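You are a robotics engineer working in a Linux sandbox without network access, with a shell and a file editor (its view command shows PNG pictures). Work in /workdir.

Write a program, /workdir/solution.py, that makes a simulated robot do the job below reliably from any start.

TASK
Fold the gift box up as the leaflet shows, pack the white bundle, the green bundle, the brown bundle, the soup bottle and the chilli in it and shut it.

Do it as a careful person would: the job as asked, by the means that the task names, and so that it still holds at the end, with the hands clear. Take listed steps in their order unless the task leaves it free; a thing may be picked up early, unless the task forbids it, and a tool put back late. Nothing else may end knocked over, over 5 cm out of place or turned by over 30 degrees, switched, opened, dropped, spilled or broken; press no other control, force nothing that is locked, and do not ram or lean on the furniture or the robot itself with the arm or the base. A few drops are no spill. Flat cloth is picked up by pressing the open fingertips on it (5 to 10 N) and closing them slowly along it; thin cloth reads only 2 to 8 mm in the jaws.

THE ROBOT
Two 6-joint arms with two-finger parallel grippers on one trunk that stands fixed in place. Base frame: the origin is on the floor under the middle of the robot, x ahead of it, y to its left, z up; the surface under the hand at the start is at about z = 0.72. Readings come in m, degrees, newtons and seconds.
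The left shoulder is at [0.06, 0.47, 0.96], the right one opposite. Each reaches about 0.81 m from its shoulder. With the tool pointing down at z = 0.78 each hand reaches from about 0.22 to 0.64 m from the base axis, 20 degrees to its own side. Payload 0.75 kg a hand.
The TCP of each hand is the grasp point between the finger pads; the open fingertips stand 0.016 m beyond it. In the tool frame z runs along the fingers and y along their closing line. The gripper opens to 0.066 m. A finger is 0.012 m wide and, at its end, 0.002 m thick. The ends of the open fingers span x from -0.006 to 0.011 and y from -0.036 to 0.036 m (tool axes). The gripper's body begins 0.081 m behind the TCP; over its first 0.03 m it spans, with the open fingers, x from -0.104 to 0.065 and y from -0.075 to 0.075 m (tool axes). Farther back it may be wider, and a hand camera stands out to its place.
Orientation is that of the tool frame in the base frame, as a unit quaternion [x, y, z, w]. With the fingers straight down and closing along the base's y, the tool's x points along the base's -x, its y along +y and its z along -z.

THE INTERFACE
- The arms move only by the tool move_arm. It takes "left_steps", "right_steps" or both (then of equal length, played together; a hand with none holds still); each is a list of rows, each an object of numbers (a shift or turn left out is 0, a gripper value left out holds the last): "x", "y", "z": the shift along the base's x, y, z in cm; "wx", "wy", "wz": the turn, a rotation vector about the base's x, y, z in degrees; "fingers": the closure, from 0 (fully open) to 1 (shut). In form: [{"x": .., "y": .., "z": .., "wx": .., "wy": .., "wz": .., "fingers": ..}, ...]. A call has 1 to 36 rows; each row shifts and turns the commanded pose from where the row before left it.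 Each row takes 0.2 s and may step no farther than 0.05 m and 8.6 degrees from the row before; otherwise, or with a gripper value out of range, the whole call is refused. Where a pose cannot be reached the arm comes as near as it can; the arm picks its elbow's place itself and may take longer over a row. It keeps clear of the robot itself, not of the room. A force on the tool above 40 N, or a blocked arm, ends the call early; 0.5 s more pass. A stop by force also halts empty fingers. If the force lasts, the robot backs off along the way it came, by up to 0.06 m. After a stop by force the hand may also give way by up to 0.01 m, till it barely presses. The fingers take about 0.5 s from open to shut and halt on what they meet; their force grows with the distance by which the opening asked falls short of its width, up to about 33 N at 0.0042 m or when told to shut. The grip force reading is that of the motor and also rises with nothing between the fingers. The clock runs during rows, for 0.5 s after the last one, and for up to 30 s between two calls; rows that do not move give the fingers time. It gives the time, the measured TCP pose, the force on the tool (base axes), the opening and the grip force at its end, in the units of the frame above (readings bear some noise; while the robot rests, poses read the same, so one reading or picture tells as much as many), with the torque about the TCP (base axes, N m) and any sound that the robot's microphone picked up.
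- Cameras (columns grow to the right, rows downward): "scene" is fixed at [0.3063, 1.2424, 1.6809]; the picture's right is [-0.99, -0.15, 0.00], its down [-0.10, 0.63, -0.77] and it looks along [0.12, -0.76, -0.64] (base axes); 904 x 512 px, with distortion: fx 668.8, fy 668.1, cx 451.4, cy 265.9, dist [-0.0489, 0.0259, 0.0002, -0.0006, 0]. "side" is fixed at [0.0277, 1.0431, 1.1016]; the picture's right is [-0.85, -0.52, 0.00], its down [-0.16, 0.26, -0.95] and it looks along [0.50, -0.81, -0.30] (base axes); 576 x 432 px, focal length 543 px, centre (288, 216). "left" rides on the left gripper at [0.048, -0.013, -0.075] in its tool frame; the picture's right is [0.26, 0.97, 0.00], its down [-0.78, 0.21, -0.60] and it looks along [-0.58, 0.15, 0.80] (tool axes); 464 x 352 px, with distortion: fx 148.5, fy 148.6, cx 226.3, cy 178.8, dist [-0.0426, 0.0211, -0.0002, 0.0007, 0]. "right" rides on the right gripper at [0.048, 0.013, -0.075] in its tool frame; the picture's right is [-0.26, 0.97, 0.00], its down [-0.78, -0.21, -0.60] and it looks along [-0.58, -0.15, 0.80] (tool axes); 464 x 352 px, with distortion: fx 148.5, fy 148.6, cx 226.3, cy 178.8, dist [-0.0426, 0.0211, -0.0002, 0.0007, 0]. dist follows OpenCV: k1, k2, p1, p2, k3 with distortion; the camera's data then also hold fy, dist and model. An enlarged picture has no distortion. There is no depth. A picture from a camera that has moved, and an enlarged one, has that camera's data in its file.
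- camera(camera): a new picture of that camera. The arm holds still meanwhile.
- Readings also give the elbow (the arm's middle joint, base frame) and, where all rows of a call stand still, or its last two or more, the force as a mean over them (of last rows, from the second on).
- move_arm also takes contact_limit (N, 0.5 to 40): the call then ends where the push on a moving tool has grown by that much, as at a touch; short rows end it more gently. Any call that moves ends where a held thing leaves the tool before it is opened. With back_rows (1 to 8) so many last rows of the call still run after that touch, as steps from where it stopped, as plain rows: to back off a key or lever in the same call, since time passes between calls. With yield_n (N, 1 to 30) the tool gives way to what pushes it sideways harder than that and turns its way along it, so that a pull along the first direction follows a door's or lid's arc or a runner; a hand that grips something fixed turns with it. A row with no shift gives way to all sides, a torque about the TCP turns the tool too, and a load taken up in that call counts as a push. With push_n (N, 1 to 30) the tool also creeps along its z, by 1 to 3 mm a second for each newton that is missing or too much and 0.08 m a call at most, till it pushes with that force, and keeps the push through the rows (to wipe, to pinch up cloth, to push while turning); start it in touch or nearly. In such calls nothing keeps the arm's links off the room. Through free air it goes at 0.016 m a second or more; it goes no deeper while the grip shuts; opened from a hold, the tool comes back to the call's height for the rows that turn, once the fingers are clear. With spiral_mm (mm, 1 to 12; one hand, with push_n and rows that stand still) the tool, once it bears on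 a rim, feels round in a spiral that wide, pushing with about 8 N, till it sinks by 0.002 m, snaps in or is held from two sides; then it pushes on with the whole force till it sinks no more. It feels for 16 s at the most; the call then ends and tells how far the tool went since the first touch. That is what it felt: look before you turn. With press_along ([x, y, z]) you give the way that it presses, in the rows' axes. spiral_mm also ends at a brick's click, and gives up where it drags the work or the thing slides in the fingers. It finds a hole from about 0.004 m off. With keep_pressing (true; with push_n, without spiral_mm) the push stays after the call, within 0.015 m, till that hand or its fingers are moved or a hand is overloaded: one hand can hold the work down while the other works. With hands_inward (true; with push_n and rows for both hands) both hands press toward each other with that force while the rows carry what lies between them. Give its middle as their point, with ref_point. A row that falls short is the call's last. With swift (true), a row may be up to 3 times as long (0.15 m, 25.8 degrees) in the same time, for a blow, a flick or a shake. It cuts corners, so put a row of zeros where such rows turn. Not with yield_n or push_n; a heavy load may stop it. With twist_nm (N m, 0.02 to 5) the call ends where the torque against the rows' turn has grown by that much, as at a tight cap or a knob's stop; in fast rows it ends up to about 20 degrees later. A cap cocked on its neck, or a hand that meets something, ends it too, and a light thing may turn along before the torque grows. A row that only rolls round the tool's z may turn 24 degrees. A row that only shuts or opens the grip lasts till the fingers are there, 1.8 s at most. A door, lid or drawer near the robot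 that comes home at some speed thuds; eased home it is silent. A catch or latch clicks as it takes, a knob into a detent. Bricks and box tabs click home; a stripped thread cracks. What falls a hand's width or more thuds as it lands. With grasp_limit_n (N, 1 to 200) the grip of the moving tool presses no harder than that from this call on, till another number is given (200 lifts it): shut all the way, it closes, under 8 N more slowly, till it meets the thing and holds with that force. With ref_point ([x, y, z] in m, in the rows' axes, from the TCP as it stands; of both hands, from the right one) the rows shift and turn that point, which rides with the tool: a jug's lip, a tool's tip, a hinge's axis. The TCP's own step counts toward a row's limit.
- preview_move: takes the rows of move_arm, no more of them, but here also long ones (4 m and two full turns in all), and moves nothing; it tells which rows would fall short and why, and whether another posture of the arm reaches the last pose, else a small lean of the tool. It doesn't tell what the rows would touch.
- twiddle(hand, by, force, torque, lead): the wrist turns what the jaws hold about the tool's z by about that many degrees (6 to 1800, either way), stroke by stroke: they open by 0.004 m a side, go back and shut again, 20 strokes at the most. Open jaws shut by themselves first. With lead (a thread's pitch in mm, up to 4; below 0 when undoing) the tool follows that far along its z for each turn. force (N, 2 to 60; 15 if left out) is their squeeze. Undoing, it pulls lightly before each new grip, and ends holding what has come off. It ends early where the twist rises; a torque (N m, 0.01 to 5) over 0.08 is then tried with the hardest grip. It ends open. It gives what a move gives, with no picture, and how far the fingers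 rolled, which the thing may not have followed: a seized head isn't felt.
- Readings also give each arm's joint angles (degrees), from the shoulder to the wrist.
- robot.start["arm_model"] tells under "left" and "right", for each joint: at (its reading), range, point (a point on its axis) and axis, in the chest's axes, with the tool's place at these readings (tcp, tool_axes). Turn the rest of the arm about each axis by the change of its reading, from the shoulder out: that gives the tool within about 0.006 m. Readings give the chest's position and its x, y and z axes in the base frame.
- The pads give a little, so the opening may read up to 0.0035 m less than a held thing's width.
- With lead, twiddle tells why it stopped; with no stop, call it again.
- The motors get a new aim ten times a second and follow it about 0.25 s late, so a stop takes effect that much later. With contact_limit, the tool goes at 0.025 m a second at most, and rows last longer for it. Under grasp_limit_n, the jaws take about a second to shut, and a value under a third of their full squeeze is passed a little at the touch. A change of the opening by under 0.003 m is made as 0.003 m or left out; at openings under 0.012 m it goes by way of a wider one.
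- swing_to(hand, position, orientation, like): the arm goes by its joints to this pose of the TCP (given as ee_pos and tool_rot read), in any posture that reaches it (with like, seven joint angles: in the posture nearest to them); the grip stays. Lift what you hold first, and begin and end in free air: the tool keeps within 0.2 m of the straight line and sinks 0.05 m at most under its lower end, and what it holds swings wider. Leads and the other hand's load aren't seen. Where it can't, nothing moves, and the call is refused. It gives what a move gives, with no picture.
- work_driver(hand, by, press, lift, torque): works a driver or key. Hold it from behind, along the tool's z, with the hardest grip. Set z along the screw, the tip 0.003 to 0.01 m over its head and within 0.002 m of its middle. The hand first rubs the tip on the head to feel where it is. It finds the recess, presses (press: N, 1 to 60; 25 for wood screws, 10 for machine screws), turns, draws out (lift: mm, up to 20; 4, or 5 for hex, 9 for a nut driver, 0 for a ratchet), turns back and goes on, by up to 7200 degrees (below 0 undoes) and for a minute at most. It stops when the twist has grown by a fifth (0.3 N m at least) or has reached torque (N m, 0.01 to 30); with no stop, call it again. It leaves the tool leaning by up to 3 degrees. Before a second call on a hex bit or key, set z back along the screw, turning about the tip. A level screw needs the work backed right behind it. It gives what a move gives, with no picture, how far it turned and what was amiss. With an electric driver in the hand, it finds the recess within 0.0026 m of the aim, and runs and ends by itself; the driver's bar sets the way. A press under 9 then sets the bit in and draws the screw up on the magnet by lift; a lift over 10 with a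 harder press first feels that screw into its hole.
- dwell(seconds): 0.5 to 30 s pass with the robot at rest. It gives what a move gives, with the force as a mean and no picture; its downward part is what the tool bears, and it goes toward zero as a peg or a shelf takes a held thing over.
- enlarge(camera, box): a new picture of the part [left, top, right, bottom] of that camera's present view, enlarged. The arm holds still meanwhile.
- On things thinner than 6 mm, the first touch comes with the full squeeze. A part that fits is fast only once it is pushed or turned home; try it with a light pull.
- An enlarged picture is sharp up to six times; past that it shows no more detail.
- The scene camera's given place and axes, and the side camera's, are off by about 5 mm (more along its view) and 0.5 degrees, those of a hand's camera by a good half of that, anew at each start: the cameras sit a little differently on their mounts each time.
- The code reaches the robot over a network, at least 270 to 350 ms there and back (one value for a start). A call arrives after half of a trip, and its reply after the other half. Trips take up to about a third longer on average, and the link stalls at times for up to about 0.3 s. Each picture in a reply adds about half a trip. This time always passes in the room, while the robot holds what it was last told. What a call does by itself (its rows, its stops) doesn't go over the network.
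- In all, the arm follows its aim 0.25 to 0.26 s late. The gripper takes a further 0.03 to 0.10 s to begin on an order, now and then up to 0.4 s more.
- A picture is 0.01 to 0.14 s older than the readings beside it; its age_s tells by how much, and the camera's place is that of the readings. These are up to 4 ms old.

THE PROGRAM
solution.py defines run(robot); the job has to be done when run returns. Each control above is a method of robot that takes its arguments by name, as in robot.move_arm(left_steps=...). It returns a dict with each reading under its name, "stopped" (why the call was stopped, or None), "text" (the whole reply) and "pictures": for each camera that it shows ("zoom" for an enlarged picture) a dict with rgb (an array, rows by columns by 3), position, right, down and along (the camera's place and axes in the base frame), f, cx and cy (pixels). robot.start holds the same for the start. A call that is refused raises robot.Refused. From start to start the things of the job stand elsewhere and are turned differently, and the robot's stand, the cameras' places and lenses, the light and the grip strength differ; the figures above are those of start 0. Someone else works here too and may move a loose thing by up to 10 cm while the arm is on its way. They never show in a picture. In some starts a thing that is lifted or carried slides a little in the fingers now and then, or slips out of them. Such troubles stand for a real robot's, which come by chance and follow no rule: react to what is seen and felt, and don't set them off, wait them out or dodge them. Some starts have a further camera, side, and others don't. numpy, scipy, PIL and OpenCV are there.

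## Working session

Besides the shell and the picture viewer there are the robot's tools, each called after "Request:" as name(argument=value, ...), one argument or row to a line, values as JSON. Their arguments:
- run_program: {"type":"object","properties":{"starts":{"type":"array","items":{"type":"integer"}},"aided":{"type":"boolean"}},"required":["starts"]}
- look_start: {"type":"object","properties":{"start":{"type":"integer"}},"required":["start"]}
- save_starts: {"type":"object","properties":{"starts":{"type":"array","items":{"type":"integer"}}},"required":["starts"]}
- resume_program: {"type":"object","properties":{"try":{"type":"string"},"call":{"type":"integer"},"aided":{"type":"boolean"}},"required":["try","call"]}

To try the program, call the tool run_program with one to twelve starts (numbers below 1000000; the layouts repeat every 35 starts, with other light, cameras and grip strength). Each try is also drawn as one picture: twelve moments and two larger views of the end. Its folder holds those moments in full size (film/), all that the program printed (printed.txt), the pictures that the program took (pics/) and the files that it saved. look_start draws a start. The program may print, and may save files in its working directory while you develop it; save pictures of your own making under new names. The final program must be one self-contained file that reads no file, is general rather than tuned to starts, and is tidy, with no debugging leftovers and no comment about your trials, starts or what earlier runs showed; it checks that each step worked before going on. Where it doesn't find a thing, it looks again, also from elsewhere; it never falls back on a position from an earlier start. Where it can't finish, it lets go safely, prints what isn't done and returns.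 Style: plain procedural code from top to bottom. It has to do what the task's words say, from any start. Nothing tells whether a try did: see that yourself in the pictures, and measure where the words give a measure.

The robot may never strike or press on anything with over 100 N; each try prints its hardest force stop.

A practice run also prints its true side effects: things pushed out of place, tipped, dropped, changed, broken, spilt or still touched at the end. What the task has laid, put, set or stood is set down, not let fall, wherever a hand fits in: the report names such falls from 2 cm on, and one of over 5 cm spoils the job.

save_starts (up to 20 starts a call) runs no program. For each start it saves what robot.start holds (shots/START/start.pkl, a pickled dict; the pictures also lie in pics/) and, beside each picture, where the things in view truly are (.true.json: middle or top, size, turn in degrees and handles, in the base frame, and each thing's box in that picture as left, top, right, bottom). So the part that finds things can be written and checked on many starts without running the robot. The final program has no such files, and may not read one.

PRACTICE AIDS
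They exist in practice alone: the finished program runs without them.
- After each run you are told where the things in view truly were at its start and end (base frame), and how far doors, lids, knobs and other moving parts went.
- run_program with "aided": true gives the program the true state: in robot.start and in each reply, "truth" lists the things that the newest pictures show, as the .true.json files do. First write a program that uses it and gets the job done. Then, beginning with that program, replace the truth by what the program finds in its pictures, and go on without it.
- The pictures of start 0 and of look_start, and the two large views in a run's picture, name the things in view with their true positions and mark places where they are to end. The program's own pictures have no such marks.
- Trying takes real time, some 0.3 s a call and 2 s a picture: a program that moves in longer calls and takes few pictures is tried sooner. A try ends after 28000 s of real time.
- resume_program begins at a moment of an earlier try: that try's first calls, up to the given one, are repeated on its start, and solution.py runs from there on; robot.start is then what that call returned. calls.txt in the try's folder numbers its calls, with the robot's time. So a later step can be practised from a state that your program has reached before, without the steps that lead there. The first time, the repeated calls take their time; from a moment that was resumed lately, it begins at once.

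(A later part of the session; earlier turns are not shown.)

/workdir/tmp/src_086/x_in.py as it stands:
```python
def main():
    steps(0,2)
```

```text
start 19009: the program ran to its end; ended at 1799 s after 782 calls; force stops 0; side effects: none; picture: runs/093_start19009/film.png
truly, at the start (base frame, m): gift box middle [0.382, 0.235, 0.721], turned 6.0 degrees; white bundle middle [0.452, -0.033, 0.73], turned -3.0 degrees; gift box inside top [0.382, 0.236, 0.723], turned 6.0 degrees; green bundle middle [0.329, -0.1, 0.73], turned 1.0 degrees; brown bundle middle [0.402, -0.261, 0.73], turned 103.0 degrees; soup bottle middle [0.558, -0.122, 0.732], turned 160.0 degrees; chilli middle [0.477, -0.279, 0.733], turned -151.0 degrees; gift box wall top middle [0.397, 0.097, 0.721], turned to -0.0 degrees (shut 90.0, open 0.0); gift box front wall middle [0.394, 0.127, 0.721], turned to -0.0 degrees (shut 90.0, open 0.0); gift box inner wall middle [0.401, 0.068, 0.721], turned to -0.0 degrees (shut 90.0, open 0.0); gift box left front ear middle [0.267, 0.113, 0.721], turned to -0.0 degrees (shut 90.0, open 0.0); gift box left side middle [0.255, 0.22, 0.721], turned to 0.0 degrees (shut 90.0, open 0.0); gift box right front ear middle [0.521, 0.142, 0.721], turned to -0.0 degrees (shut 90.0, open 0.0); gift box right side middle [0.509, 0.249, 0.721], turned to 0.0 degrees (shut 90.0, open 0.0); gift box back wall middle [0.37, 0.342, 0.721], turned to -0.0 degrees (shut 90.0, open 0.0); gift box left back ear middle [0.243, 0.327, 0.721], turned to 0.0 degrees (shut 90.0, open 0.0)
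truly, at the end (base frame, m): gift box middle [0.395, -0.065, 0.721], turned 0.0 degrees; white bundle middle [0.394, -0.111, 0.733], turned 0.0 degrees; gift box inside top [0.395, -0.063, 0.723], turned 0.0 degrees; green bundle middle [0.392, -0.08, 0.733], turned -180.0 degrees; brown bundle middle [0.395, -0.049, 0.733], turned -179.0 degrees; soup bottle middle [0.421, -0.013, 0.735], turned 0.0 degrees; chilli middle [0.341, -0.015, 0.736], turned -90.0 degrees; gift box wall top middle [0.395, -0.143, 0.775], turned to 78.2 degrees (shut 90.0, open 0.0); gift box front wall middle [0.395, -0.147, 0.748], turned to 89.6 degrees (shut 90.0, open 0.0); gift box left front ear middle [0.323, -0.144, 0.748], turned to 89.6 degrees (shut 90.0, open 0.0); gift box inner wall middle [0.395, -0.14, 0.75], turned to 100.9 degrees (shut 90.0, open 0.0); gift box lid flap middle [0.395, -0.136, 0.746], turned to 88.1 degrees (shut 90.0, open 0.0); gift box right front ear middle [0.468, -0.143, 0.748], turned to 89.6 degrees (shut 90.0, open 0.0); gift box lid middle [0.395, -0.06, 0.771], turned to 92.2 degrees (shut 90.0, open 0.0); gift box left lid wing middle [0.298, -0.063, 0.751], turned to 91.5 degrees (shut 90.0, open 0.0); gift box left side middle [0.293, -0.066, 0.748], turned to 89.5 degrees (shut 90.0, open 0.0)
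truly, parts that move: gift box wall top turns from 90 (shut) to 0 (open) degrees: -0 at the start, -0.5 to 97.5 on the way, 78.2 at the end; gift box front wall turns from 90 (shut) to 0 (open) degrees: -0 at the start, -0.1 to 90.5 on the way, 89.6 at the end; gift box inner wall turns from 90 (shut) to 0 (open) degrees: -0 at the start, -0 to 109.9 on the way, 100.9 at the end; gift box left front ear turns from 90 (shut) to 0 (open) degrees: -0 at the start, -60.4 to 157.2 on the way, 89.6 at the end; gift box left side turns from 90 (shut) to 0 (open) degrees: 0 at the start, 0 to 155.3 on the way, 89.5 at the end; gift box right front ear turns from 90 (shut) to 0 (open) degrees: -0 at the start, -76.9 to 155 on the way, 89.6 at the end; gift box right side turns from 90 (shut) to 0 (open) degrees: 0 at the start, 0 to 160.4 on the way, 89.4 at the end; gift box back wall turns from 90 (shut) to 0 (open) degrees: -0 at the start, -1.1 to 90.5 on the way, 90.2 at the end
The box is folded, packed and shut.

start 20018: the program ran to its end; ended at 2011 s after 833 calls; force stops 0; side effects: none; picture: runs/093_start20018/film.png
truly, at the start (base frame, m): gift box middle [0.407, 0.254, 0.721], turned 37.0 degrees; white bundle middle [0.33, -0.084, 0.73], turned 18.0 degrees; gift box inside top [0.406, 0.255, 0.723], turned 37.0 degrees; green bundle middle [0.305, -0.251, 0.73], turned 93.0 degrees; brown bundle middle [0.427, -0.288, 0.73], turned -92.0 degrees; soup bottle middle [0.491, -0.198, 0.732], turned 103.0 degrees; chilli middle [0.561, -0.101, 0.733], turned -45.0 degrees; gift box left front ear middle [0.368, 0.091, 0.721], turned to -0.0 degrees (shut 90.0, open 0.0); gift box left side middle [0.304, 0.177, 0.721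], turned to 0.0 degrees (shut 90.0, open 0.0); gift box front wall middle [0.471, 0.167, 0.721], turned to -0.0 degrees (shut 90.0, open 0.0); gift box wall top middle [0.489, 0.143, 0.721], turned to -0.0 degrees (shut 90.0, open 0.0); gift box inner wall middle [0.507, 0.119, 0.721], turned to -0.0 degrees (shut 90.0, open 0.0); gift box left back ear middle [0.24, 0.263, 0.721], turned to 0.0 degrees (shut 90.0, open 0.0); gift box back wall middle [0.342, 0.34, 0.721], turned to -0.0 degrees (shut 90.0, open 0.0); gift box right front ear middle [0.574, 0.244, 0.721], turned to -0.0 degrees (shut 90.0, open 0.0); gift box right side middle [0.51, 0.33, 0.721], turned to 0.0 degrees (shut 90.0, open 0.0)
truly, at the end (base frame, m): gift box middle [0.395, -0.059, 0.721], turned -1.0 degrees; white bundle middle [0.394, -0.108, 0.733], turned 177.0 degrees; gift box inside top [0.395, -0.058, 0.723], turned -1.0 degrees; green bundle middle [0.398, -0.074, 0.733], turned 179.0 degrees; brown bundle middle [0.395, -0.044, 0.733], turned -1.0 degrees; soup bottle middle [0.426, -0.009, 0.735], turned 180.0 degrees; chilli middle [0.342, -0.008, 0.736], turned -13.0 degrees; gift box wall top middle [0.394, -0.138, 0.775], turned to 81.4 degrees (shut 90.0, open 0.0); gift box front wall middle [0.394, -0.141, 0.748], turned to 89.5 degrees (shut 90.0, open 0.0); gift box inner wall middle [0.394, -0.134, 0.749], turned to 97.7 degrees (shut 90.0, open 0.0); gift box left front ear middle [0.322, -0.137, 0.748], turned to 89.6 degrees (shut 90.0, open 0.0); gift box lid flap middle [0.394, -0.131, 0.746], turned to 88.1 degrees (shut 90.0, open 0.0); gift box right front ear middle [0.466, -0.139, 0.748], turned to 89.6 degrees (shut 90.0, open 0.0); gift box lid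 middle [0.395, -0.055, 0.771], turned to 92.2 degrees (shut 90.0, open 0.0); gift box left lid wing middle [0.299, -0.056, 0.751], turned to 92.4 degrees (shut 90.0, open 0.0); gift box left side middle [0.294, -0.058, 0.748], turned to 89.5 degrees (shut 90.0, open 0.0)
truly, parts that move: gift box left front ear turns from 90 (shut) to 0 (open) degrees: -0 at the start, -57.9 to 156.3 on the way, 89.6 at the end; gift box left side turns from 90 (shut) to 0 (open) degrees: 0 at the start, 0 to 154.5 on the way, 89.5 at the end; gift box front wall turns from 90 (shut) to 0 (open) degrees: -0 at the start, -0.1 to 90.5 on the way, 89.5 at the end; gift box wall top turns from 90 (shut) to 0 (open) degrees: -0 at the start, -0.1 to 97.1 on the way, 81.4 at the end; gift box inner wall turns from 90 (shut) to 0 (open) degrees: -0 at the start, -0 to 109.9 on the way, 97.7 at the end; gift box left back ear turns from 90 (shut) to 0 (open) degrees: 0 at the start, -57.9 to 156 on the way, 89.8 at the end; gift box back wall turns from 90 (shut) to 0 (open) degrees: -0 at the start, -0.9 to 90.5 on the way, 90.3 at the end; gift box right front ear turns from 90 (shut) to 0 (open) degrees: -0 at the start, -77 to 155.5 on the way, 89.6 at the end
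Trouble: the lid's wings did not go in.
The box is folded, packed and shut.

start 21012: the program ran to its end; ended at 1915 s after 812 calls; force stops 0; side effects: none; picture: runs/093_start21012/film.png
truly, at the start (base frame, m): gift box middle [0.347, 0.157, 0.721], turned 0.0 degrees; white bundle middle [0.444, -0.057, 0.73], turned -170.0 degrees; gift box inside top [0.347, 0.159, 0.723], turned 0.0 degrees; green bundle middle [0.339, -0.143, 0.73], turned -20.0 degrees; brown bundle middle [0.516, -0.283, 0.73], turned 161.0 degrees; soup bottle middle [0.634, -0.091, 0.732], turned 38.0 degrees; chilli middle [0.518, -0.149, 0.733], turned -58.0 degrees; gift box front wall middle [0.346, 0.049, 0.721], turned to -0.0 degrees (shut 90.0, open 0.0); gift box wall top middle [0.346, 0.019, 0.721], turned to -0.0 degrees (shut 90.0, open 0.0); gift box inner wall middle [0.346, -0.01, 0.721], turned to -0.0 degrees (shut 90.0, open 0.0); gift box left front ear middle [0.218, 0.05, 0.721], turned to -0.0 degrees (shut 90.0, open 0.0); gift box right front ear middle [0.474, 0.049, 0.721], turned to -0.0 degrees (shut 90.0, open 0.0); gift box left side middle [0.219, 0.158, 0.721], turned to 0.0 degrees (shut 90.0, open 0.0); gift box right side middle [0.475, 0.157, 0.721], turned to 0.0 degrees (shut 90.0, open 0.0); gift box back wall middle [0.347, 0.265, 0.721], turned to -0.0 degrees (shut 90.0, open 0.0); gift box left back ear middle [0.219, 0.265, 0.721], turned to 0.0 degrees (shut 90.0, open 0.0)
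truly, at the end (base frame, m): gift box middle [0.4, -0.068, 0.721], turned -3.0 degrees; white bundle middle [0.394, -0.118, 0.734], turned -3.0 degrees; gift box inside top [0.4, -0.066, 0.723], turned -3.0 degrees; green bundle middle [0.399, -0.085, 0.733], turned -2.0 degrees; brown bundle middle [0.398, -0.056, 0.733], turned 177.0 degrees; soup bottle middle [0.429, -0.02, 0.735], turned 178.0 degrees; chilli middle [0.35, -0.014, 0.736], turned 1.0 degrees; gift box wall top middle [0.397, -0.146, 0.775], turned to 77.8 degrees (shut 90.0, open 0.0); gift box front wall middle [0.397, -0.149, 0.748], turned to 89.6 degrees (shut 90.0, open 0.0); gift box inner wall middle [0.397, -0.142, 0.75], turned to 101.3 degrees (shut 90.0, open 0.0); gift box left front ear middle [0.324, -0.143, 0.748], turned to 89.6 degrees (shut 90.0, open 0.0); gift box lid flap middle [0.397, -0.138, 0.748], turned to 87.8 degrees (shut 90.0, open 0.0); gift box right front ear middle [0.469, -0.149, 0.748], turned to 89.6 degrees (shut 90.0, open 0.0); gift box lid middle [0.4, -0.062, 0.772], turned to 92.3 degrees (shut 90.0, open 0.0); gift box left lid wing middle [0.304, -0.06, 0.752], turned to 91.7 degrees (shut 90.0, open 0.0); gift box left side middle [0.299, -0.063, 0.748], turned to 89.4 degrees (shut 90.0, open 0.0)
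truly, parts that move: gift box front wall turns from 90 (shut) to 0 (open) degrees: -0 at the start, -0.1 to 90.5 on the way, 89.6 at the end; gift box wall top turns from 90 (shut) to 0 (open) degrees: -0 at the start, -0 to 97.2 on the way, 77.8 at the end; gift box inner wall turns from 90 (shut) to 0 (open) degrees: -0 at the start, -0 to 110.3 on the way, 101.3 at the end; gift box left front ear turns from 90 (shut) to 0 (open) degrees: -0 at the start, -55.4 to 156.1 on the way, 89.6 at the end; gift box right front ear turns from 90 (shut) to 0 (open) degrees: -0 at the start, -77.2 to 154.4 on the way, 89.6 at the end; gift box left side turns from 90 (shut) to 0 (open) degrees: 0 at the start, 0 to 153.8 on the way, 89.4 at the end; gift box right side turns from 90 (shut) to 0 (open) degrees: 0 at the start, 0 to 160.5 on the way, 89.4 at the end; gift box back wall turns from 90 (shut) to 0 (open) degrees: -0 at the start, -1.1 to 90.5 on the way, 89.3 at the end
The box is folded, packed and shut.

start 22006: the program ran to its end; ended at 1948 s after 845 calls; force stops 0; side effects: none; picture: runs/093_start22006/film.png
truly, at the start (base frame, m): gift box middle [0.378, 0.389, 0.721], turned 34.0 degrees; white bundle middle [0.371, 0.118, 0.73], turned -17.0 degrees; gift box inside top [0.377, 0.391, 0.723], turned 34.0 degrees; green bundle middle [0.275, 0.032, 0.73], turned -5.0 degrees; brown bundle middle [0.32, -0.131, 0.73], turned 10.0 degrees; soup bottle middle [0.532, -0.007, 0.732], turned 10.0 degrees; chilli middle [0.518, 0.16, 0.733], turned -131.0 degrees; gift box back wall middle [0.317, 0.479, 0.721], turned to -0.0 degrees (shut 90.0, open 0.0); gift box left side middle [0.272, 0.317, 0.721], turned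 to 0.0 degrees (shut 90.0, open 0.0); gift box left back ear middle [0.212, 0.406, 0.721], turned to 0.0 degrees (shut 90.0, open 0.0); gift box front wall middle [0.439, 0.3, 0.721], turned to -0.0 degrees (shut 90.0, open 0.0); gift box right side middle [0.484, 0.461, 0.721], turned to 0.0 degrees (shut 90.0, open 0.0); gift box left front ear middle [0.332, 0.228, 0.721], turned to -0.0 degrees (shut 90.0, open 0.0); moulded cup lid middle [0.6, -0.52, 0.722], turned -150.0 degrees; gift box wall top middle [0.455, 0.275, 0.721], turned to -0.0 degrees (shut 90.0, open 0.0); gift box right back ear middle [0.423, 0.55, 0.721], turned to 0.0 degrees (shut 90.0, open 0.0)
truly, at the end (base frame, m): gift box middle [0.401, -0.066, 0.721], turned -2.0 degrees; white bundle middle [0.397, -0.112, 0.733], turned -3.0 degrees; gift box inside top [0.401, -0.064, 0.723], turned -2.0 degrees; green bundle middle [0.4, -0.082, 0.733], turned -2.0 degrees; brown bundle middle [0.401, -0.051, 0.733], turned 178.0 degrees; soup bottle middle [0.434, -0.016, 0.735], turned 179.0 degrees; chilli middle [0.351, -0.012, 0.736], turned -41.0 degrees; gift box wall top middle [0.398, -0.144, 0.775], turned to 78.4 degrees (shut 90.0, open 0.0); gift box front wall middle [0.398, -0.148, 0.748], turned to 89.6 degrees (shut 90.0, open 0.0); gift box lid flap middle [0.399, -0.136, 0.755], turned to 88.1 degrees (shut 90.0, open 0.0); gift box inner wall middle [0.399, -0.14, 0.75], turned to 100.6 degrees (shut 90.0, open 0.0); gift box left front ear middle [0.326, -0.142, 0.748], turned to 89.6 degrees (shut 90.0, open 0.0); gift box right front ear middle [0.471, -0.146, 0.748], turned to 89.6 degrees (shut 90.0, open 0.0); gift box lid middle [0.401, -0.059, 0.776], turned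 to 91.5 degrees (shut 90.0, open 0.0); gift box left lid wing middle [0.304, -0.059, 0.755], turned to 89.6 degrees (shut 90.0, open 0.0); gift box left side middle [0.299, -0.063, 0.748], turned to 89.5 degrees (shut 90.0, open 0.0)
truly, parts that move: gift box back wall turns from 90 (shut) to 0 (open) degrees: -0 at the start, -0.6 to 90.5 on the way, 87.6 at the end; gift box left side turns from 90 (shut) to 0 (open) degrees: 0 at the start, 0 to 157.6 on the way, 89.5 at the end; gift box left back ear turns from 90 (shut) to 0 (open) degrees: 0 at the start, -68 to 157.8 on the way, 89.5 at the end; gift box front wall turns from 90 (shut) to 0 (open) degrees: -0 at the start, -0.1 to 90.5 on the way, 89.6 at the end; gift box right side turns from 90 (shut) to 0 (open) degrees: 0 at the start, 0 to 160.7 on the way, 89.4 at the end; gift box left front ear turns from 90 (shut) to 0 (open) degrees: -0 at the start, -68.1 to 157.6 on the way, 89.6 at the end; gift box wall top turns from 90 (shut) to 0 (open) degrees: -0 at the start, -0 to 96.6 on the way, 78.4 at the end; gift box right back ear turns from 90 (shut) to 0 (open) degrees: 0 at the start, -77.5 to 154.7 on the way, 89.5 at the end
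The box is folded, packed and shut.

start 23010: the program ran to its end; ended at 1921 s after 803 calls; force stops 0; side effects: none; picture: runs/093_start23010/film.png
truly, at the start (base frame, m): gift box middle [0.42, 0.267, 0.721], turned 4.0 degrees; white bundle middle [0.402, -0.018, 0.73], turned -1.0 degrees; gift box inside top [0.42, 0.269, 0.723], turned 4.0 degrees; green bundle middle [0.333, -0.115, 0.73], turned 10.0 degrees; brown bundle middle [0.437, -0.28, 0.73], turned 95.0 degrees; soup bottle middle [0.552, -0.156, 0.732], turned 3.0 degrees; chilli middle [0.533, 0.023, 0.733], turned 29.0 degrees; gift box left front ear middle [0.3, 0.151, 0.721], turned to -0.0 degrees (shut 90.0, open 0.0); gift box front wall middle [0.427, 0.159, 0.721], turned to -0.0 degrees (shut 90.0, open 0.0); gift box wall top middle [0.429, 0.129, 0.721], turned to -0.0 degrees (shut 90.0, open 0.0); gift box inner wall middle [0.431, 0.1, 0.721], turned to -0.0 degrees (shut 90.0, open 0.0); gift box left side middle [0.292, 0.258, 0.721], turned to 0.0 degrees (shut 90.0, open 0.0); gift box left back ear middle [0.285, 0.366, 0.721], turned to 0.0 degrees (shut 90.0, open 0.0); gift box right front ear middle [0.555, 0.169, 0.721], turned to -0.0 degrees (shut 90.0, open 0.0); gift box back wall middle [0.412, 0.375, 0.721], turned to -0.0 degrees (shut 90.0, open 0.0); gift box right side middle [0.548, 0.276, 0.721], turned to 0.0 degrees (shut 90.0, open 0.0)
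truly, at the end (base frame, m): gift box middle [0.396, -0.073, 0.721], turned -2.0 degrees; white bundle middle [0.396, -0.123, 0.734], turned -2.0 degrees; gift box inside top [0.396, -0.071, 0.723], turned -2.0 degrees; green bundle middle [0.398, -0.089, 0.733], turned 178.0 degrees; brown bundle middle [0.393, -0.06, 0.733], turned 178.0 degrees; soup bottle middle [0.43, -0.025, 0.735], turned -180.0 degrees; chilli middle [0.346, -0.021, 0.736], turned 145.0 degrees; gift box wall top middle [0.394, -0.151, 0.775], turned to 76.8 degrees (shut 90.0, open 0.0); gift box front wall middle [0.394, -0.154, 0.748], turned to 89.6 degrees (shut 90.0, open 0.0); gift box left front ear middle [0.322, -0.149, 0.748], turned to 89.6 degrees (shut 90.0, open 0.0); gift box inner wall middle [0.394, -0.147, 0.75], turned to 102.2 degrees (shut 90.0, open 0.0); gift box lid flap middle [0.394, -0.144, 0.748], turned to 88.0 degrees (shut 90.0, open 0.0); gift box right front ear middle [0.466, -0.153, 0.748], turned to 89.6 degrees (shut 90.0, open 0.0); gift box lid middle [0.396, -0.067, 0.772], turned to 92.2 degrees (shut 90.0, open 0.0); gift box left lid wing middle [0.3, -0.067, 0.752], turned to 91.6 degrees (shut 90.0, open 0.0); gift box left side middle [0.294, -0.07, 0.748], turned to 89.4 degrees (shut 90.0, open 0.0)
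truly, parts that move: gift box left front ear turns from 90 (shut) to 0 (open) degrees: -0 at the start, -55.9 to 154.1 on the way, 89.6 at the end; gift box front wall turns from 90 (shut) to 0 (open) degrees: -0 at the start, -0.1 to 90.5 on the way, 89.6 at the end; gift box wall top turns from 90 (shut) to 0 (open) degrees: -0 at the start, -0.2 to 97.3 on the way, 76.8 at the end; gift box inner wall turns from 90 (shut) to 0 (open) degrees: -0 at the start, -0 to 110.3 on the way, 102.2 at the end; gift box left side turns from 90 (shut) to 0 (open) degrees: 0 at the start, 0 to 153.9 on the way, 89.4 at the end; gift box left back ear turns from 90 (shut) to 0 (open) degrees: 0 at the start, -55.8 to 155.2 on the way, 89.6 at the end; gift box right front ear turns from 90 (shut) to 0 (open) degrees: -0 at the start, -78 to 155.1 on the way, 89.6 at the end; gift box back wall turns from 90 (shut) to 0 (open) degrees: -0 at the start, -1.2 to 90.5 on the way, 89.4 at the end
The box is folded, packed and shut.

start 24011: the program ran to its end; ended at 1749 s after 760 calls; force stops 2, the hardest at 47 N; side effects: none; picture: runs/093_start24011/film.png
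truly, at the start (base frame, m): gift box middle [0.391, 0.119, 0.721], turned 34.0 degrees; white bundle middle [0.344, -0.133, 0.73], turned -35.0 degrees; gift box inside top [0.39, 0.12, 0.723], turned 34.0 degrees; green bundle middle [0.52, -0.347, 0.73], turned 162.0 degrees; brown bundle middle [0.357, -0.35, 0.73], turned -126.0 degrees; soup bottle middle [0.595, -0.113, 0.732], turned -170.0 degrees; chilli middle [0.611, -0.191, 0.733], turned -2.0 degrees; gift box left side middle [0.285, 0.047, 0.721], turned to 0.0 degrees (shut 90.0, open 0.0); gift box front wall middle [0.452, 0.03, 0.721], turned to -0.0 degrees (shut 90.0, open 0.0); gift box left front ear middle [0.346, -0.042, 0.721], turned to -0.0 degrees (shut 90.0, open 0.0); gift box wall top middle [0.469, 0.005, 0.721], turned to -0.0 degrees (shut 90.0, open 0.0); gift box back wall middle [0.33, 0.208, 0.721], turned to -0.0 degrees (shut 90.0, open 0.0); gift box left back ear middle [0.225, 0.135, 0.721], turned to 0.0 degrees (shut 90.0, open 0.0); gift box inner wall middle [0.486, -0.019, 0.721], turned to -0.0 degrees (shut 90.0, open 0.0); gift box right side middle [0.497, 0.191, 0.721], turned to 0.0 degrees (shut 90.0, open 0.0); gift box right front ear middle [0.557, 0.102, 0.721], turned to -0.0 degrees (shut 90.0, open 0.0)
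truly, at the end (base frame, m): gift box middle [0.402, -0.153, 0.722], turned 4.0 degrees; white bundle middle [0.36, -0.547, 0.73], turned -91.0 degrees; gift box inside top [0.402, -0.151, 0.723], turned 4.0 degrees; green bundle middle [0.422, -0.546, 0.73], turned 89.0 degrees; brown bundle middle [0.302, -0.548, 0.73], turned -91.0 degrees; soup bottle middle [0.526, -0.505, 0.732], turned 134.0 degrees; chilli middle [0.482, -0.548, 0.733], turned 57.0 degrees; gift box wall top middle [0.407, -0.231, 0.775], turned to 80.6 degrees (shut 90.0, open 0.0); gift box left front ear middle [0.335, -0.236, 0.749], turned to 89.9 degrees (shut 90.0, open 0.0); gift box front wall middle [0.407, -0.235, 0.748], turned to 89.6 degrees (shut 90.0, open 0.0); gift box inner wall middle [0.407, -0.228, 0.75], turned to 98.5 degrees (shut 90.0, open 0.0); gift box right front ear middle [0.48, -0.226, 0.749], turned to 89.9 degrees (shut 90.0, open 0.0); gift box left side middle [0.3, -0.16, 0.748], turned to 88.6 degrees (shut 90.0, open 0.0); gift box lid flap middle [0.383, 0.127, 0.808], turned to 42.9 degrees (shut 90.0, open 0.0); gift box right side middle [0.504, -0.146, 0.748], turned to 88.6 degrees (shut 90.0, open 0.0); gift box left back ear middle [0.322, -0.072, 0.749], turned to 74.1 degrees (shut 90.0, open 0.0)
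truly, parts that move: gift box left side turns from 90 (shut) to 0 (open) degrees: 0 at the start, 0 to 148.1 on the way, 88.6 at the end; gift box front wall turns from 90 (shut) to 0 (open) degrees: -0 at the start, -0.1 to 90.5 on the way, 89.6 at the end; gift box left front ear turns from 90 (shut) to 0 (open) degrees: -0 at the start, -33.7 to 156.3 on the way, 89.9 at the end; gift box wall top turns from 90 (shut) to 0 (open) degrees: -0 at the start, -0.2 to 97.6 on the way, 80.6 at the end; gift box back wall turns from 90 (shut) to 0 (open) degrees: -0 at the start, -2 to 13.9 on the way, -0 at the end; gift box left back ear turns from 90 (shut) to 0 (open) degrees: 0 at the start, -33.6 to 156.8 on the way, 74.1 at the end; gift box inner wall turns from 90 (shut) to 0 (open) degrees: -0 at the start, -0 to 110 on the way, 98.5 at the end; gift box right side turns from 90 (shut) to 0 (open) degrees: 0 at the start, 0 to 160.5 on the way, 88.6 at the end
Trouble: the left arm was stopped on its way.
Trouble: the left arm was stopped on its way.
Trouble: the left arm cannot reach where it has to go.
Not done: raise lid, pack things, shut lid
```

```bash
cd /workdir/runs; ls 093_start16002; head -5 093_start16002/calls.txt | cut -c1-400; for s in 10510 14030 16002 17004 24011; do echo == $s; grep -n -i "stop" 093_start$s/calls.txt | cut -c1-400 | head; done; cat /workdir/dev/sum
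```

```text
calls.txt
film
film.png
pics
printed.txt
solution.py
1 4.9 s move_arm
2 8.4 s move_arm
3 9.8 s dwell
4 10.2 s camera
5 14.5 s move_arm
== 10510
== 14030
== 16002
== 17004
== 24011
#!/bin/bash
# summary of the newest batch
n=${1:-$(ls /workdir/runs | tail -1 | cut -c1-3)}
for d in /workdir/runs/${n}_*; do echo "# $(basename $d)"; grep -E "TROUBLE|FAIL|DONE|^end| ! " $d/out.txt | grep -v "held thing left" | cut -c1-${W:-190}; done; date
```

View /workdir/runs/093_start16002/film.png

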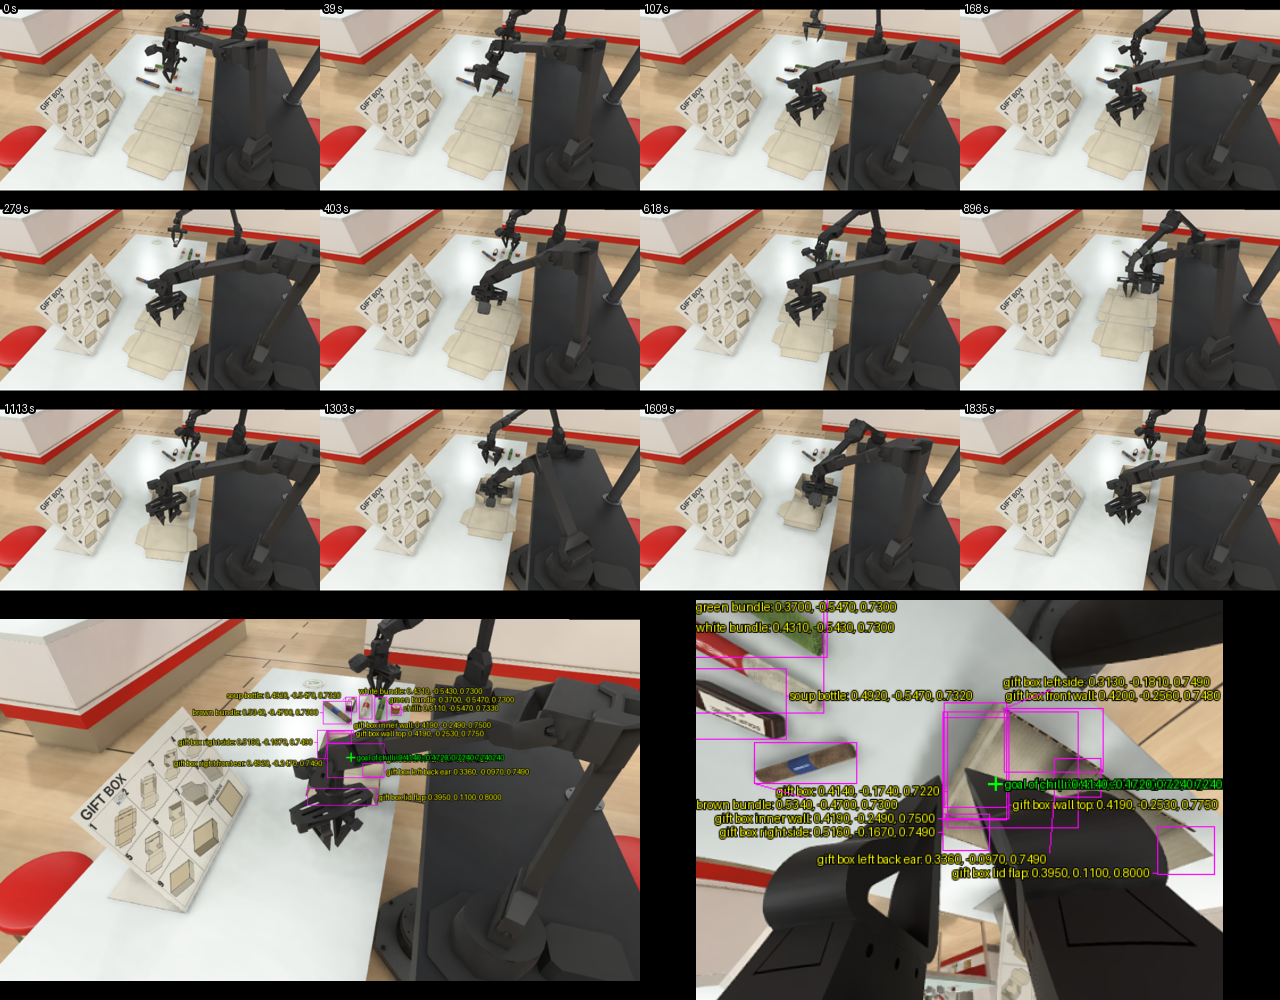

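```bash
cd /workdir; diff tmp/final_086.py solution.py; cat src/shim.py; cat src/x_in.py; cat src/x_full.py
```

```text
92a93
> ROW_AXES = ("x", "y", "z", "wx", "wy", "wz")
250c251
<         row = dict(zip(("x", "y", "z", "wx", "wy", "wz"), map(float, step / parts)))
---
>         row = dict(zip(ROW_AXES, map(float, step / parts)))
259a261,264
>             number = re.search(r"row (\d+)", reply["text"])
>             done = min(first + (int(number.group(1)) if number else 36), len(rows) - 1)
>             if "other arm" in reply["text"]:  # go back a little, or neither arm may move
>                 send(hand, [{axis: -row[axis] for axis in ROW_AXES} for row in rows[:done][:-5:-1]])
266,267d270
<             row = re.search(r"in row (\d+)", reply["text"])
<             done = min(first + (int(row.group(1)) if row else 36), len(rows) - 1)
1297c1300
<     hold("left", (0, 25), pointing(90, 0, 20), 40)
---
>     hold("left", (25, 30), pointing(90, 7, 28), 40)
1373c1376,1379
<     hold_wall_top("left", -68, -79, pointing(75, -20, 14), 10)
---
>     aside = pointing(75, -20, 14)
>     rise("left", 110)
>     swing("left", at((-68, -20, 120), aside))
>     hold_wall_top("left", -68, -79, aside, 10)
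1549,1550c1555,1556
<     """Stop pushing, open the fingers and take the hands away."""
<     for hand in HANDS:
---
>     """Stop pushing, open the fingers and take the hands away, the one that holds the box down last."""
>     for hand in sorted(HANDS, key=lambda hand: length(state[hand]["load"][:3])):


# ===== development shim (not part of the final program)
import pickle, traceback, sys, time
np.set_printoptions(suppress=True, linewidth=200, precision=1)
D = dict(n=0, truth={}, now={}, last=[], views=[], snaps={}, off=np.zeros(3), cheat=(), dry=False, t0=time.time())
TRUE = {'front':'front wall','top':'wall top','inner':'inner wall','back':'back wall','flap':'lid flap','far wing':'right lid wing','near wing':'left lid wing'}
SHORT = {n:''.join(w[0] for w in n.split()).upper() if ' ' in n else n[:2].title() for n in PANELS}
def say(*a):
    with open('out.txt','a') as f: print(*a,file=f)
def true_box(T):
    if 'gift box' not in T: return {}
    c=np.array(T['gift box']['centre'])*1000; b=dict(x=c[0],y=c[1],yaw=T['gift box']['yaw'])
    for n in list(PANELS)[1:]:
        t=T.get('gift box '+TRUE.get(n,n.replace('far','right').replace('near','left')))
        if t: b[n]=t['now']
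    if 'gift box lid' in T and 'back' not in b:
        p=(np.array(T['gift box lid']['pivot'])*1000-c)@rz(b['yaw']); a=np.degrees(np.arctan2(p[2],p[1]-81.5)); b['back']=a if a>2 else 0
    return b
def true_thing(n): t=D['truth'][n]; return np.array([t['centre'][0]*1000,t['centre'][1]*1000,t['yaw']*(n!='chilli')])
def snap(): D['snaps'][D['n']]=pickle.dumps(({k:v for k,v in state.items() if k!='robot'},{k:D[k] for k in('n','truth','off')}))
class Spy:
    def __init__(z,r): z.r=r; z.Refused=r.Refused; z.start=z.note(r.start,0)
    def note(z,r,k=1):
        D['n']+=k; r=dict(r)
        if 'truth' in r: D['now']={t['name']:t for t in r.pop('truth')}; D['truth'].update(D['now'])
        if 'left_ee_pos' in r and k:
            x=[l[:170] for l in r['text'].split('\n') if not l.startswith(('t:','left_','right_','chest','left joints','right joints','truth')) and 'stops so far' not in l]
            if x and not r.get('pictures'): say(D['n'],'!',x)
        return r
    def __getattr__(z,n): return lambda **k:z.note(getattr(z.r,n)(**k))
def where():
    f=sys._getframe(2); c=[]
    while f and f.f_code.co_name!='run':
        if f.f_code.co_name not in('work','move','play','press','wrapped','hover','see_box','take_view'): c.append('%s:%d'%(f.f_code.co_name[:9],f.f_lineno-f.f_code.co_firstlineno))
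        f=f.f_back
    return c[0] if c else ''
def changes():
    b=true_box(D['now']); a=['%s%d'%(SHORT[k],round(v)) for k,v in b.items() if k in SHORT and abs(v)>.7]
    if b: a.insert(0,'[%d,%d,%d,t%d]'%(b['x'],b['y'],b['yaw'],D['now']['gift box']['tilt']))
    new=[x for x in a if x not in D['last']]; key=lambda x:re.match(r'\D+',x.replace('-','')).group(); D['last']=[x for x in D['last'] if key(x) not in map(key,new)]+new
    return ' '.join(new)
def show(h):
    q=joints(h); p,R,J=forward(h,q); Jt=(J[:3]+np.cross(J[3:].T,R@TIP).T).T/STIFFNESS[:,None]
    F=(state[h]['load'][:3]-np.linalg.lstsq(Jt,np.radians(q-state[h]['goal']),rcond=None)[0])@box_frame()[0]; p=finger(h); g=in_box_frame(tip_pose(h,state[h]['goal'])[0])
    say(D['n'],where(),('%s(%.0f %.0f %.1f) e(%.0f %.0f %.0f) f(%.0f %.0f %.0f) w%.1f'%(h[0].upper(),*p,*(p-g),*F,opening(h))).replace('-0 ','0 ').replace('-0)','0)'),changes())
def traced(f):
    def wrapped(h,*a,**k):
        try: return f(h,*a,**k)
        finally: show(h)
    return wrapped
work,grip=traced(work),traced(grip)
play0=play
def play(*a): play0(*a); snap()
take_view0=take_view
def take_view(h):
    v=take_view0(h); D['views'].append(dict(v,rgb=cv2.imencode('.jpg',v['rgb'],[cv2.IMWRITE_JPEG_QUALITY,98,cv2.IMWRITE_JPEG_SAMPLING_FACTOR,0x111111])[1],n=D['n'],tag=where(),prior=dict(state['box']),things=dict(state['things']),truth=dict(D['truth']),now=list(D['now']),width=opening(h),off=D['off'])); snap(); return v
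fit_outline0=fit_outline
def fit_outline(*a): r=fit_outline0(*a); D['q']=r[2:]; return r
see_box0=see_box
def see_box(h,*a):
    if D['dry']: return take_view(h)
    prior=dict(state['box'])
    view=see_box0(h,*a)
    b,t=state['box'],true_box(D['now'])
    snap()
    if not t: return say(D['n'],where(),'see',h[0],'%d/%.2f'%D['q'],' '.join('%s%.0f'%(SHORT.get(k,k),v) for k,v in b.items() if k not in SHORT or abs(v-prior[k])>2)) or view
    e=np.array([b[k]-t[k] for k in('x','y','yaw')])-D['off']; bad=[k for k in b if k in SHORT and k in t and k not in state['fixed'] and abs(b[k]-t[k])>3]
    say(D['n'],where(),'see',h[0],'%d/%.2f'%D['q'],e,' '.join('%s%.0f/%.0f'%(SHORT[k],b[k],t[k]) for k in bad))
    return view
match_thing0=match_thing
def match_thing(view,n,lifted=0):
    if D['dry']: return state['things'].get(n,true_thing(n)),np.ones(1)-lifted
    r,m=match_thing0(view,n,lifted); w=where()
    if n in D['now'] and (m.min()>0 or 'look' in w):
        e=r-true_thing(n)-D['off']; e[2]=(e[2]+90)%180-90; say(D['n'],w,'spot',n,e,'%.2f@%d'%(m.min(),m.argmin()))
    elif 'look' in w: say(D['n'],w,'spot',n,r,'%.2f@%d'%(m.min(),m.argmin()))
    return r,m
solve_errors0=solve_errors
def solve_errors(rounds):
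    r=solve_errors0(rounds); t=true_box(D['truth']); b=state['box']
    if t: D['off']=np.array([b['x']-t['x'],b['y']-t['y'],0])
    say(D['n'],'cal %.1f'%r,[sum(s['hand']==h for s in rounds[-1]) for h in HANDS],np.array(list(b.values())),D['off'],*[state[h]['errors'][10:13] for h in HANDS]); return r
plan_carry0=plan_carry
def plan_carry(h,n,p):
    r=plan_carry0(h,n,p)
    if r: say(D['n'],'plan',h,n,state['things'][n].round(),np.round(r[0]),np.round(r[1]))
    return r
def resume(run,n):
    a,b=pickle.loads(pickle.load(open(f'/workdir/runs/{run}/snaps.pkl','rb'))[n]); state.update(fixed={},loose=()); state.update(a); D.update(b)
def resume_any(*options):
    for run,n in options:
        if abs(pickle.loads(pickle.load(open(f'/workdir/runs/{run}/snaps.pkl','rb'))[n])[0]['reply']['t']-state['robot'].start['t'])<3: return resume(run,n)
    raise KeyError(state['robot'].start['t'])
def steps(first=0,last=99):
    for s in STEPS[first:last]:
        def logged():
            say('==',s.__name__,D['n'],'t%.0f'%state['reply']['t']); snap()
            try: s()
            except Exception as e:
                say('TROUBLE',D['n'],repr(e)[:200],' '.join('%s:%d'%(f.name,f.lineno) for f in traceback.extract_tb(e.__traceback__)[1:] if f.name not in('wrapped','require')),changes()); raise
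        assert any(attempt(logged) for _ in range(D.get('tries',3)))


def run(robot):
    robot=Spy(robot)
    if 'left_ee_pos' in robot.start: begin(robot)
    state['robot']=robot
    try: main()
    except Exception as e:
        say('FAIL',D['n'],repr(e)[:300],' '.join('%s:%d'%(f.name,f.lineno) for f in traceback.extract_tb(e.__traceback__)[2:]),changes())
    else: say('DONE',D['n'],'t%.0f'%state['reply']['t'],{SHORT.get(k,k):round(v) for k,v in true_box(D['now']).items()})
    finally:
        if not D['dry']: pickle.dump(D['views'],open('views.pkl','wb')); pickle.dump(D['snaps'],open('snaps.pkl','wb'))
def main():
    exec(open('/workdir/dev/caps.py').read(),globals())
    S=[s for s in pickle.load(open('/workdir/tmp/segs.pkl','rb')) if len(s)>7]; rng=np.random.default_rng(2); OUT=[]; shown=0
    rest('right'); rest('left')
    def row(a,b): return dict(zip(("x","y","z","wx","wy","wz"),map(float,np.r_[(b[0]-a[0])/10,turn_of(b[1]@a[1].T)])))
    def jog(h,q,s):
        p,R,_=forward(h,q); return p+50*UP+rng.normal(0,s,3),matrix(rng.normal(0,s/2,3))@R
    def ok(h,p,R): return solve(h,p+R@TIP,R)
    for seg in S:
        h=seg[0]['hand']; o='left' if h=='right' else 'right'
        for rep in range(4 if len(seg)>40 else 2):
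            qo=None
            while qo is None: qo=ok(o,*jog(o,seg[0]['other'][0],8))
            wo=seg[0]['other'][2]; p,R=tip_pose(o,qo)
            try: swing(o,over(p+60*UP,R,wo)); move(o,over(p,R))
            except Trouble: rest(o); continue
            W=np.array([np.exp(-x['g']/30) for x in seg]); w=seg[rng.choice(len(seg),p=W/W.sum())]['w']; grip(h,w); wait(0.5); got=0
            for k in range(80):
                x=seg[rng.choice(len(seg),p=W/W.sum())]; p,R=jog(h,x['q'],12); q=ok(h,p,R)
                if q is None: continue
                g,n,_=gap(h,q,w,joints(o),wo); p0=p+n*(2-g); far=ok(h,p0+70*n,R)
                if far is None or ok(h,p0,R) is None or ok(h,p0-60*n,R) is None: continue
                poses=[forward(h,qq)[:2] for qq in np.linspace(state[h]['command'],far,4)]+[(p0-n*3*i,R) for i in range(33)]
                try: t=state['robot'].r.preview_move(**{h+'_steps':[row(a,b) for a,b in zip(poses,poses[1:])]})['text']
                except Exception as e: say('ref',str(e)[:100]); continue
                if shown<3: say(t[:500]); shown+=1
                OUT.append(dict(hand=h,w=opening(h),qo=joints(o),co=state[o]['command'],wo=opening(o),poses=poses,text=t,name=x['name'])); got+=1
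                if got>=22: break
            rise(o,150); rest(o); pickle.dump(OUT,open('guard.pkl','wb'))
def main():
    steps()
    wait(30)
```

```bash
cd /workdir/runs; tail -110 093_start16002/calls.txt | awk '{printf "%s:%s:%s  ", $1,$2,substr($4,1,3)} END {print ""}'; ls 093_start16002/pics | tail -12; tail -90 093_start24011/calls.txt | awk '{printf "%s:%s:%s  ", $1,$2,substr($4,1,3)} END {print ""}'; ls 093_start24011/pics | tail -12; for d in 087_* 089_*; do echo $d $(cat $d/printed.txt | tr '\n' ' '); done
```

```text
625:1574.9:dwe  626:1575.3:cam  627:1577.5:mov  628:1579.5:mov  629:1581.0:mov  630:1586.5:mov  631:1587.9:dwe  632:1588.3:cam  633:1590.3:mov  634:1592.6:mov  635:1598.5:mov  636:1599.8:mov  637:1603.3:mov  638:1605.0:mov  639:1606.5:dwe  640:1606.9:cam  641:1608.6:mov  642:1610.0:dwe  643:1610.4:cam  644:1614.8:mov  645:1616.2:dwe  646:1616.6:cam  647:1618.6:mov  648:1621.1:mov  649:1627.1:mov  650:1628.4:mov  651:1631.9:mov  652:1633.5:mov  653:1634.9:dwe  654:1635.2:cam  655:1639.0:mov  656:1640.4:dwe  657:1640.8:cam  658:1642.8:mov  659:1645.1:mov  660:1650.4:mov  661:1653.9:mov  662:1655.6:mov  663:1656.9:dwe  664:1657.3:cam  665:1660.1:mov  666:1665.8:mov  667:1671.4:mov  668:1672.8:dwe  669:1673.2:cam  670:1675.3:mov  671:1677.5:mov  672:1679.3:mov  673:1683.1:mov  674:1685.0:mov  675:1687.1:mov  676:1690.5:mov  677:1693.7:mov  678:1696.9:mov  679:1698.2:mov  680:1699.8:mov  681:1701.3:mov  682:1709.4:mov  683:1710.7:mov  684:1712.0:mov  685:1714.1:mov  686:1719.4:mov  687:1724.6:mov  688:1726.0:dwe  689:1726.4:cam  690:1729.2:mov  691:1730.6:dwe  692:1731.0:cam  693:1733.2:mov  694:1735.1:mov  695:1736.8:mov  696:1739.8:mov  697:1742.0:mov  698:1743.9:mov  699:1747.2:mov  700:1750.1:mov  701:1752.6:mov  702:1753.9:mov  703:1756.1:mov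  704:1757.6:mov  705:1765.7:mov  706:1767.6:mov  707:1768.9:mov  708:1770.2:mov  709:1772.3:mov  710:1777.1:mov  711:1781.8:mov  712:1783.2:dwe  713:1783.7:cam  714:1786.4:mov  715:1787.8:dwe  716:1788.2:cam  717:1790.3:mov  718:1792.2:mov  719:1793.9:mov  720:1797.8:mov  721:1799.7:mov  722:1801.7:mov  723:1805.0:mov  724:1807.7:mov  725:1810.1:mov  726:1811.4:mov  727:1812.7:mov  728:1814.2:mov  729:1822.3:mov  730:1825.6:mov  731:1826.9:mov  732:1828.2:mov  733:1830.4:mov  734:1834.5:mov  
723_left.json
723_left.png
728_right.json
728_right.png
749_right.json
749_right.png
752_right.json
752_right.png
774_right.json
774_right.png
777_right.json
777_right.png
671:1542.2:dwe  672:1542.5:cam  673:1544.3:mov  674:1546.5:mov  675:1552.3:mov  676:1553.5:mov  677:1557.0:mov  678:1558.5:mov  679:1559.8:dwe  680:1560.0:cam  681:1563.8:mov  682:1565.1:dwe  683:1565.4:cam  684:1567.2:mov  685:1569.4:mov  686:1574.7:mov  687:1578.1:mov  688:1579.7:mov  689:1581.0:dwe  690:1581.3:cam  691:1583.9:mov  692:1589.3:mov  693:1594.8:mov  694:1596.0:dwe  695:1596.3:cam  696:1598.5:mov  697:1600.3:mov  698:1601.9:mov  699:1605.5:mov  700:1607.3:mov  701:1609.3:mov  702:1612.5:mov  703:1615.8:mov  704:1619.1:mov  705:1620.4:mov  706:1621.6:mov  707:1623.0:mov  708:1631.1:mov  709:1632.3:mov  710:1633.5:mov  711:1634.7:mov  712:1636.8:mov  713:1641.8:mov  714:1646.9:mov  715:1648.2:dwe  716:1648.5:cam  717:1651.6:mov  718:1652.9:dwe  719:1653.2:cam  720:1655.3:mov  721:1657.1:mov  722:1658.7:mov  723:1662.4:mov  724:1664.2:mov  725:1666.6:mov  726:1669.8:mov  727:1672.4:mov  728:1674.7:mov  729:1675.9:mov  730:1677.2:mov  731:1678.7:mov  732:1686.7:mov  733:1690.0:mov  734:1691.2:mov  735:1692.4:mov  736:1694.5:mov  737:1698.5:mov  738:1702.5:mov  739:1703.8:dwe  740:1704.2:cam  741:1706.6:mov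  742:1707.9:dwe  743:1708.3:cam  744:1710.3:mov  745:1712.1:mov  746:1713.8:mov  747:1717.8:mov  748:1719.7:mov  749:1721.9:mov  750:1724.1:mov  751:1726.3:mov  752:1727.5:mov  753:1728.7:mov  754:1730.1:mov  755:1738.2:mov  756:1740.2:mov  757:1741.4:mov  758:1742.6:mov  759:1744.9:mov  760:1748.5:mov  
750_left.json
750_left.png
755_right.json
755_right.png
777_right.json
777_right.png
780_right.json
780_right.png
801_right.json
801_right.png
804_right.json
804_right.png
087_start1275 The box is folded, packed and shut.
087_start2391 The box is folded, packed and shut.
087_start32 The box is folded, packed and shut.
087_start33 The box is folded, packed and shut.
087_start34 The box is folded, packed and shut.
087_start3518 The box is folded, packed and shut.
087_start422 The box is folded, packed and shut.
087_start4703 The box is folded, packed and shut.
087_start565 The box is folded, packed and shut.
087_start5880 The box is folded, packed and shut.
087_start707 The box is folded, packed and shut.
087_start849 The box is folded, packed and shut.
089_start10530 Trouble: the right arm was stopped on its way. The left hand could not be taken away: the left arm was stopped on its way. The right hand could not be taken away: the right arm was stopped on its way. Trouble: the left arm was stopped on its way. The left hand could not be taken away: the left arm was stopped on its way. The right hand could not be taken away: the right arm was stopped on its way. Trouble: the left arm was stopped on its way. The left hand could not be taken away: the left arm was stopped on its way. Not done: turn front ears in, fold front wall, raise wings and flap, raise lid, pack things, shut lid
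089_start1088 The box is folded, packed and shut.
089_start1649 The box is folded, packed and shut.
089_start2036 The box is folded, packed and shut.
089_start2703 The box is folded, packed and shut.
089_start3265 Trouble: the left arm was stopped on its way. The left hand could not be taken away: the left arm was stopped on its way. The right hand could not be taken away: the right arm was stopped on its way. Trouble: the left arm was stopped on its way. The left hand could not be taken away: the left arm was stopped on its way. The right hand could not be taken away: the right arm was stopped on its way. Trouble: the left arm was stopped on its way. The left hand could not be taken away: the left arm was stopped on its way. The right hand could not be taken away: the right arm was stopped on its way. Not done: fold front wall, raise wings and flap, raise lid, pack things, shut lid
089_start4212 The box is folded, packed and shut.
089_start5299 The box is folded, packed and shut.
089_start6596 The box is folded, packed and shut.
089_start701 The box is folded, packed and shut.
089_start7787 The box is folded, packed and shut.
089_start9119 The box is folded, packed and shut.
```

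```bash
cd /workdir/runs; python3 -c "
import cv2,numpy as np
a=[cv2.imread(f'093_start16002/pics/{n}.png') for n in ('723_left','728_right','749_right')]
b=[cv2.imread(f'093_start24011/pics/{n}.png') for n in ('750_left','755_right','777_right')]
cv2.imwrite('/workdir/tmp/v.png',np.vstack([np.hstack(a),np.hstack(b)]))"; ls 093_start16002/film; grep -h "left the tool" 08*/out.txt 090*/out.txt | cut -c1-200 | sed 's/^[0-9]* //' | sed 's/[0-9]\+/N/g' | sort | uniq -c | sort -rn | head; grep -A22 "== raise_lid" $(ls -d 0[78]*/out.txt | xargs grep -l "== raise_lid" | tail -1)
```

```text
00_0s.png
01_39s.png
02_107s.png
03_168s.png
04_279s.png
05_403s.png
06_618s.png
07_896s.png
08_1113s.png
09_1303s.png
10_1609s.png
11_1835s.png
     17 ! ['stopped in row N (right hand): the held thing left the tool; the commanded pose is now the measured one']
== raise_lid 587 t1454
590 hold:2 see r 208/0.99 [-0.3 -2.  -0.5] FBE78/83
592 hold:4 R(-51 13 3.8) e(-1 1 1) f(0 0 -1) w0.0 [400,-65,-1,t0]
593 hold:5 R(-51 13 3.6) e(0 1 1) f(0 1 -23) w0.0 [400,-64,-1,t0]
596 raise_lid:11 L(-52 300 17.6) e(-2 0 -2) f(1 0 1) w1.9 Fl57
597 raise_lid:13 L(-51 274 107.1) e(-1 2 -2) f(0 4 5) w2.2 [400,-64,-2,t0] Ba18 Fl52
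598 raise_lid:13 L(-52 215 177.8) e(-2 3 -2) f(1 2 7) w2.2 Ba43 Fl48 NS89 NBE86
599 raise_lid:13 L(-52 136 219.4) e(-2 1 -2) f(1 0 9) w1.9 Ba69 Fl24 NBE88
601 raise_lid:17 L(-51 258 133.5) e(-1 0 1) f(2 -1 -2) w1.9 Ba32 Fl55 NBE85
602 raise_lid:18 L(-49 258 133.2) e(1 1 0) f(0 -1 -1) w54.8 Ba31 Fl53 NBE84
== pack_things 605 t1515
605 plan right white bundle [ 490. -554.   90.] [270.   0.   0.] [ 402. -107.  358.]
608 look_at_t:7 spot white bundle [ 0.4 -2.1  0.5] 0.29@0
612 take:8 R(99 -484 8.1) e(0 -1 -1) f(-1 0 2) w22.6 FBE84
616 aim_into_:2 see r 60/0.90 [ 0.7 -2.   0.3] FBE78/84
616 aim_into_:4 spot white bundle [ 1.9 -0.1  2.5] 0.09@8
619 set_down:6 R(-1 -41 11.9) e(-1 1 0) f(0 0 0) w29.6 [400,-69,-2,t0] FS89
623 look_at_t:7 spot white bundle [1.9 0.9 0.5] 0.28@0
625 bring:36 see r 100/1.00 [ 1.  -2.3  0.4] FBE78/84
625 plan right green bundle [ 427. -554.  270.] [270.   0.   0.] [405. -83. 358.]
628 look_at_t:7 spot green bundle [ 0.4 -2.6  0. ] 0.26@0
632 take:8 R(34 -480 8.0) e(0 0 -1) f(-1 0 2) w22.6 Ba30
636 aim_into_:2 see r 56/0.93 [ 0.4 -2.3  0.3] FBE78/84
```

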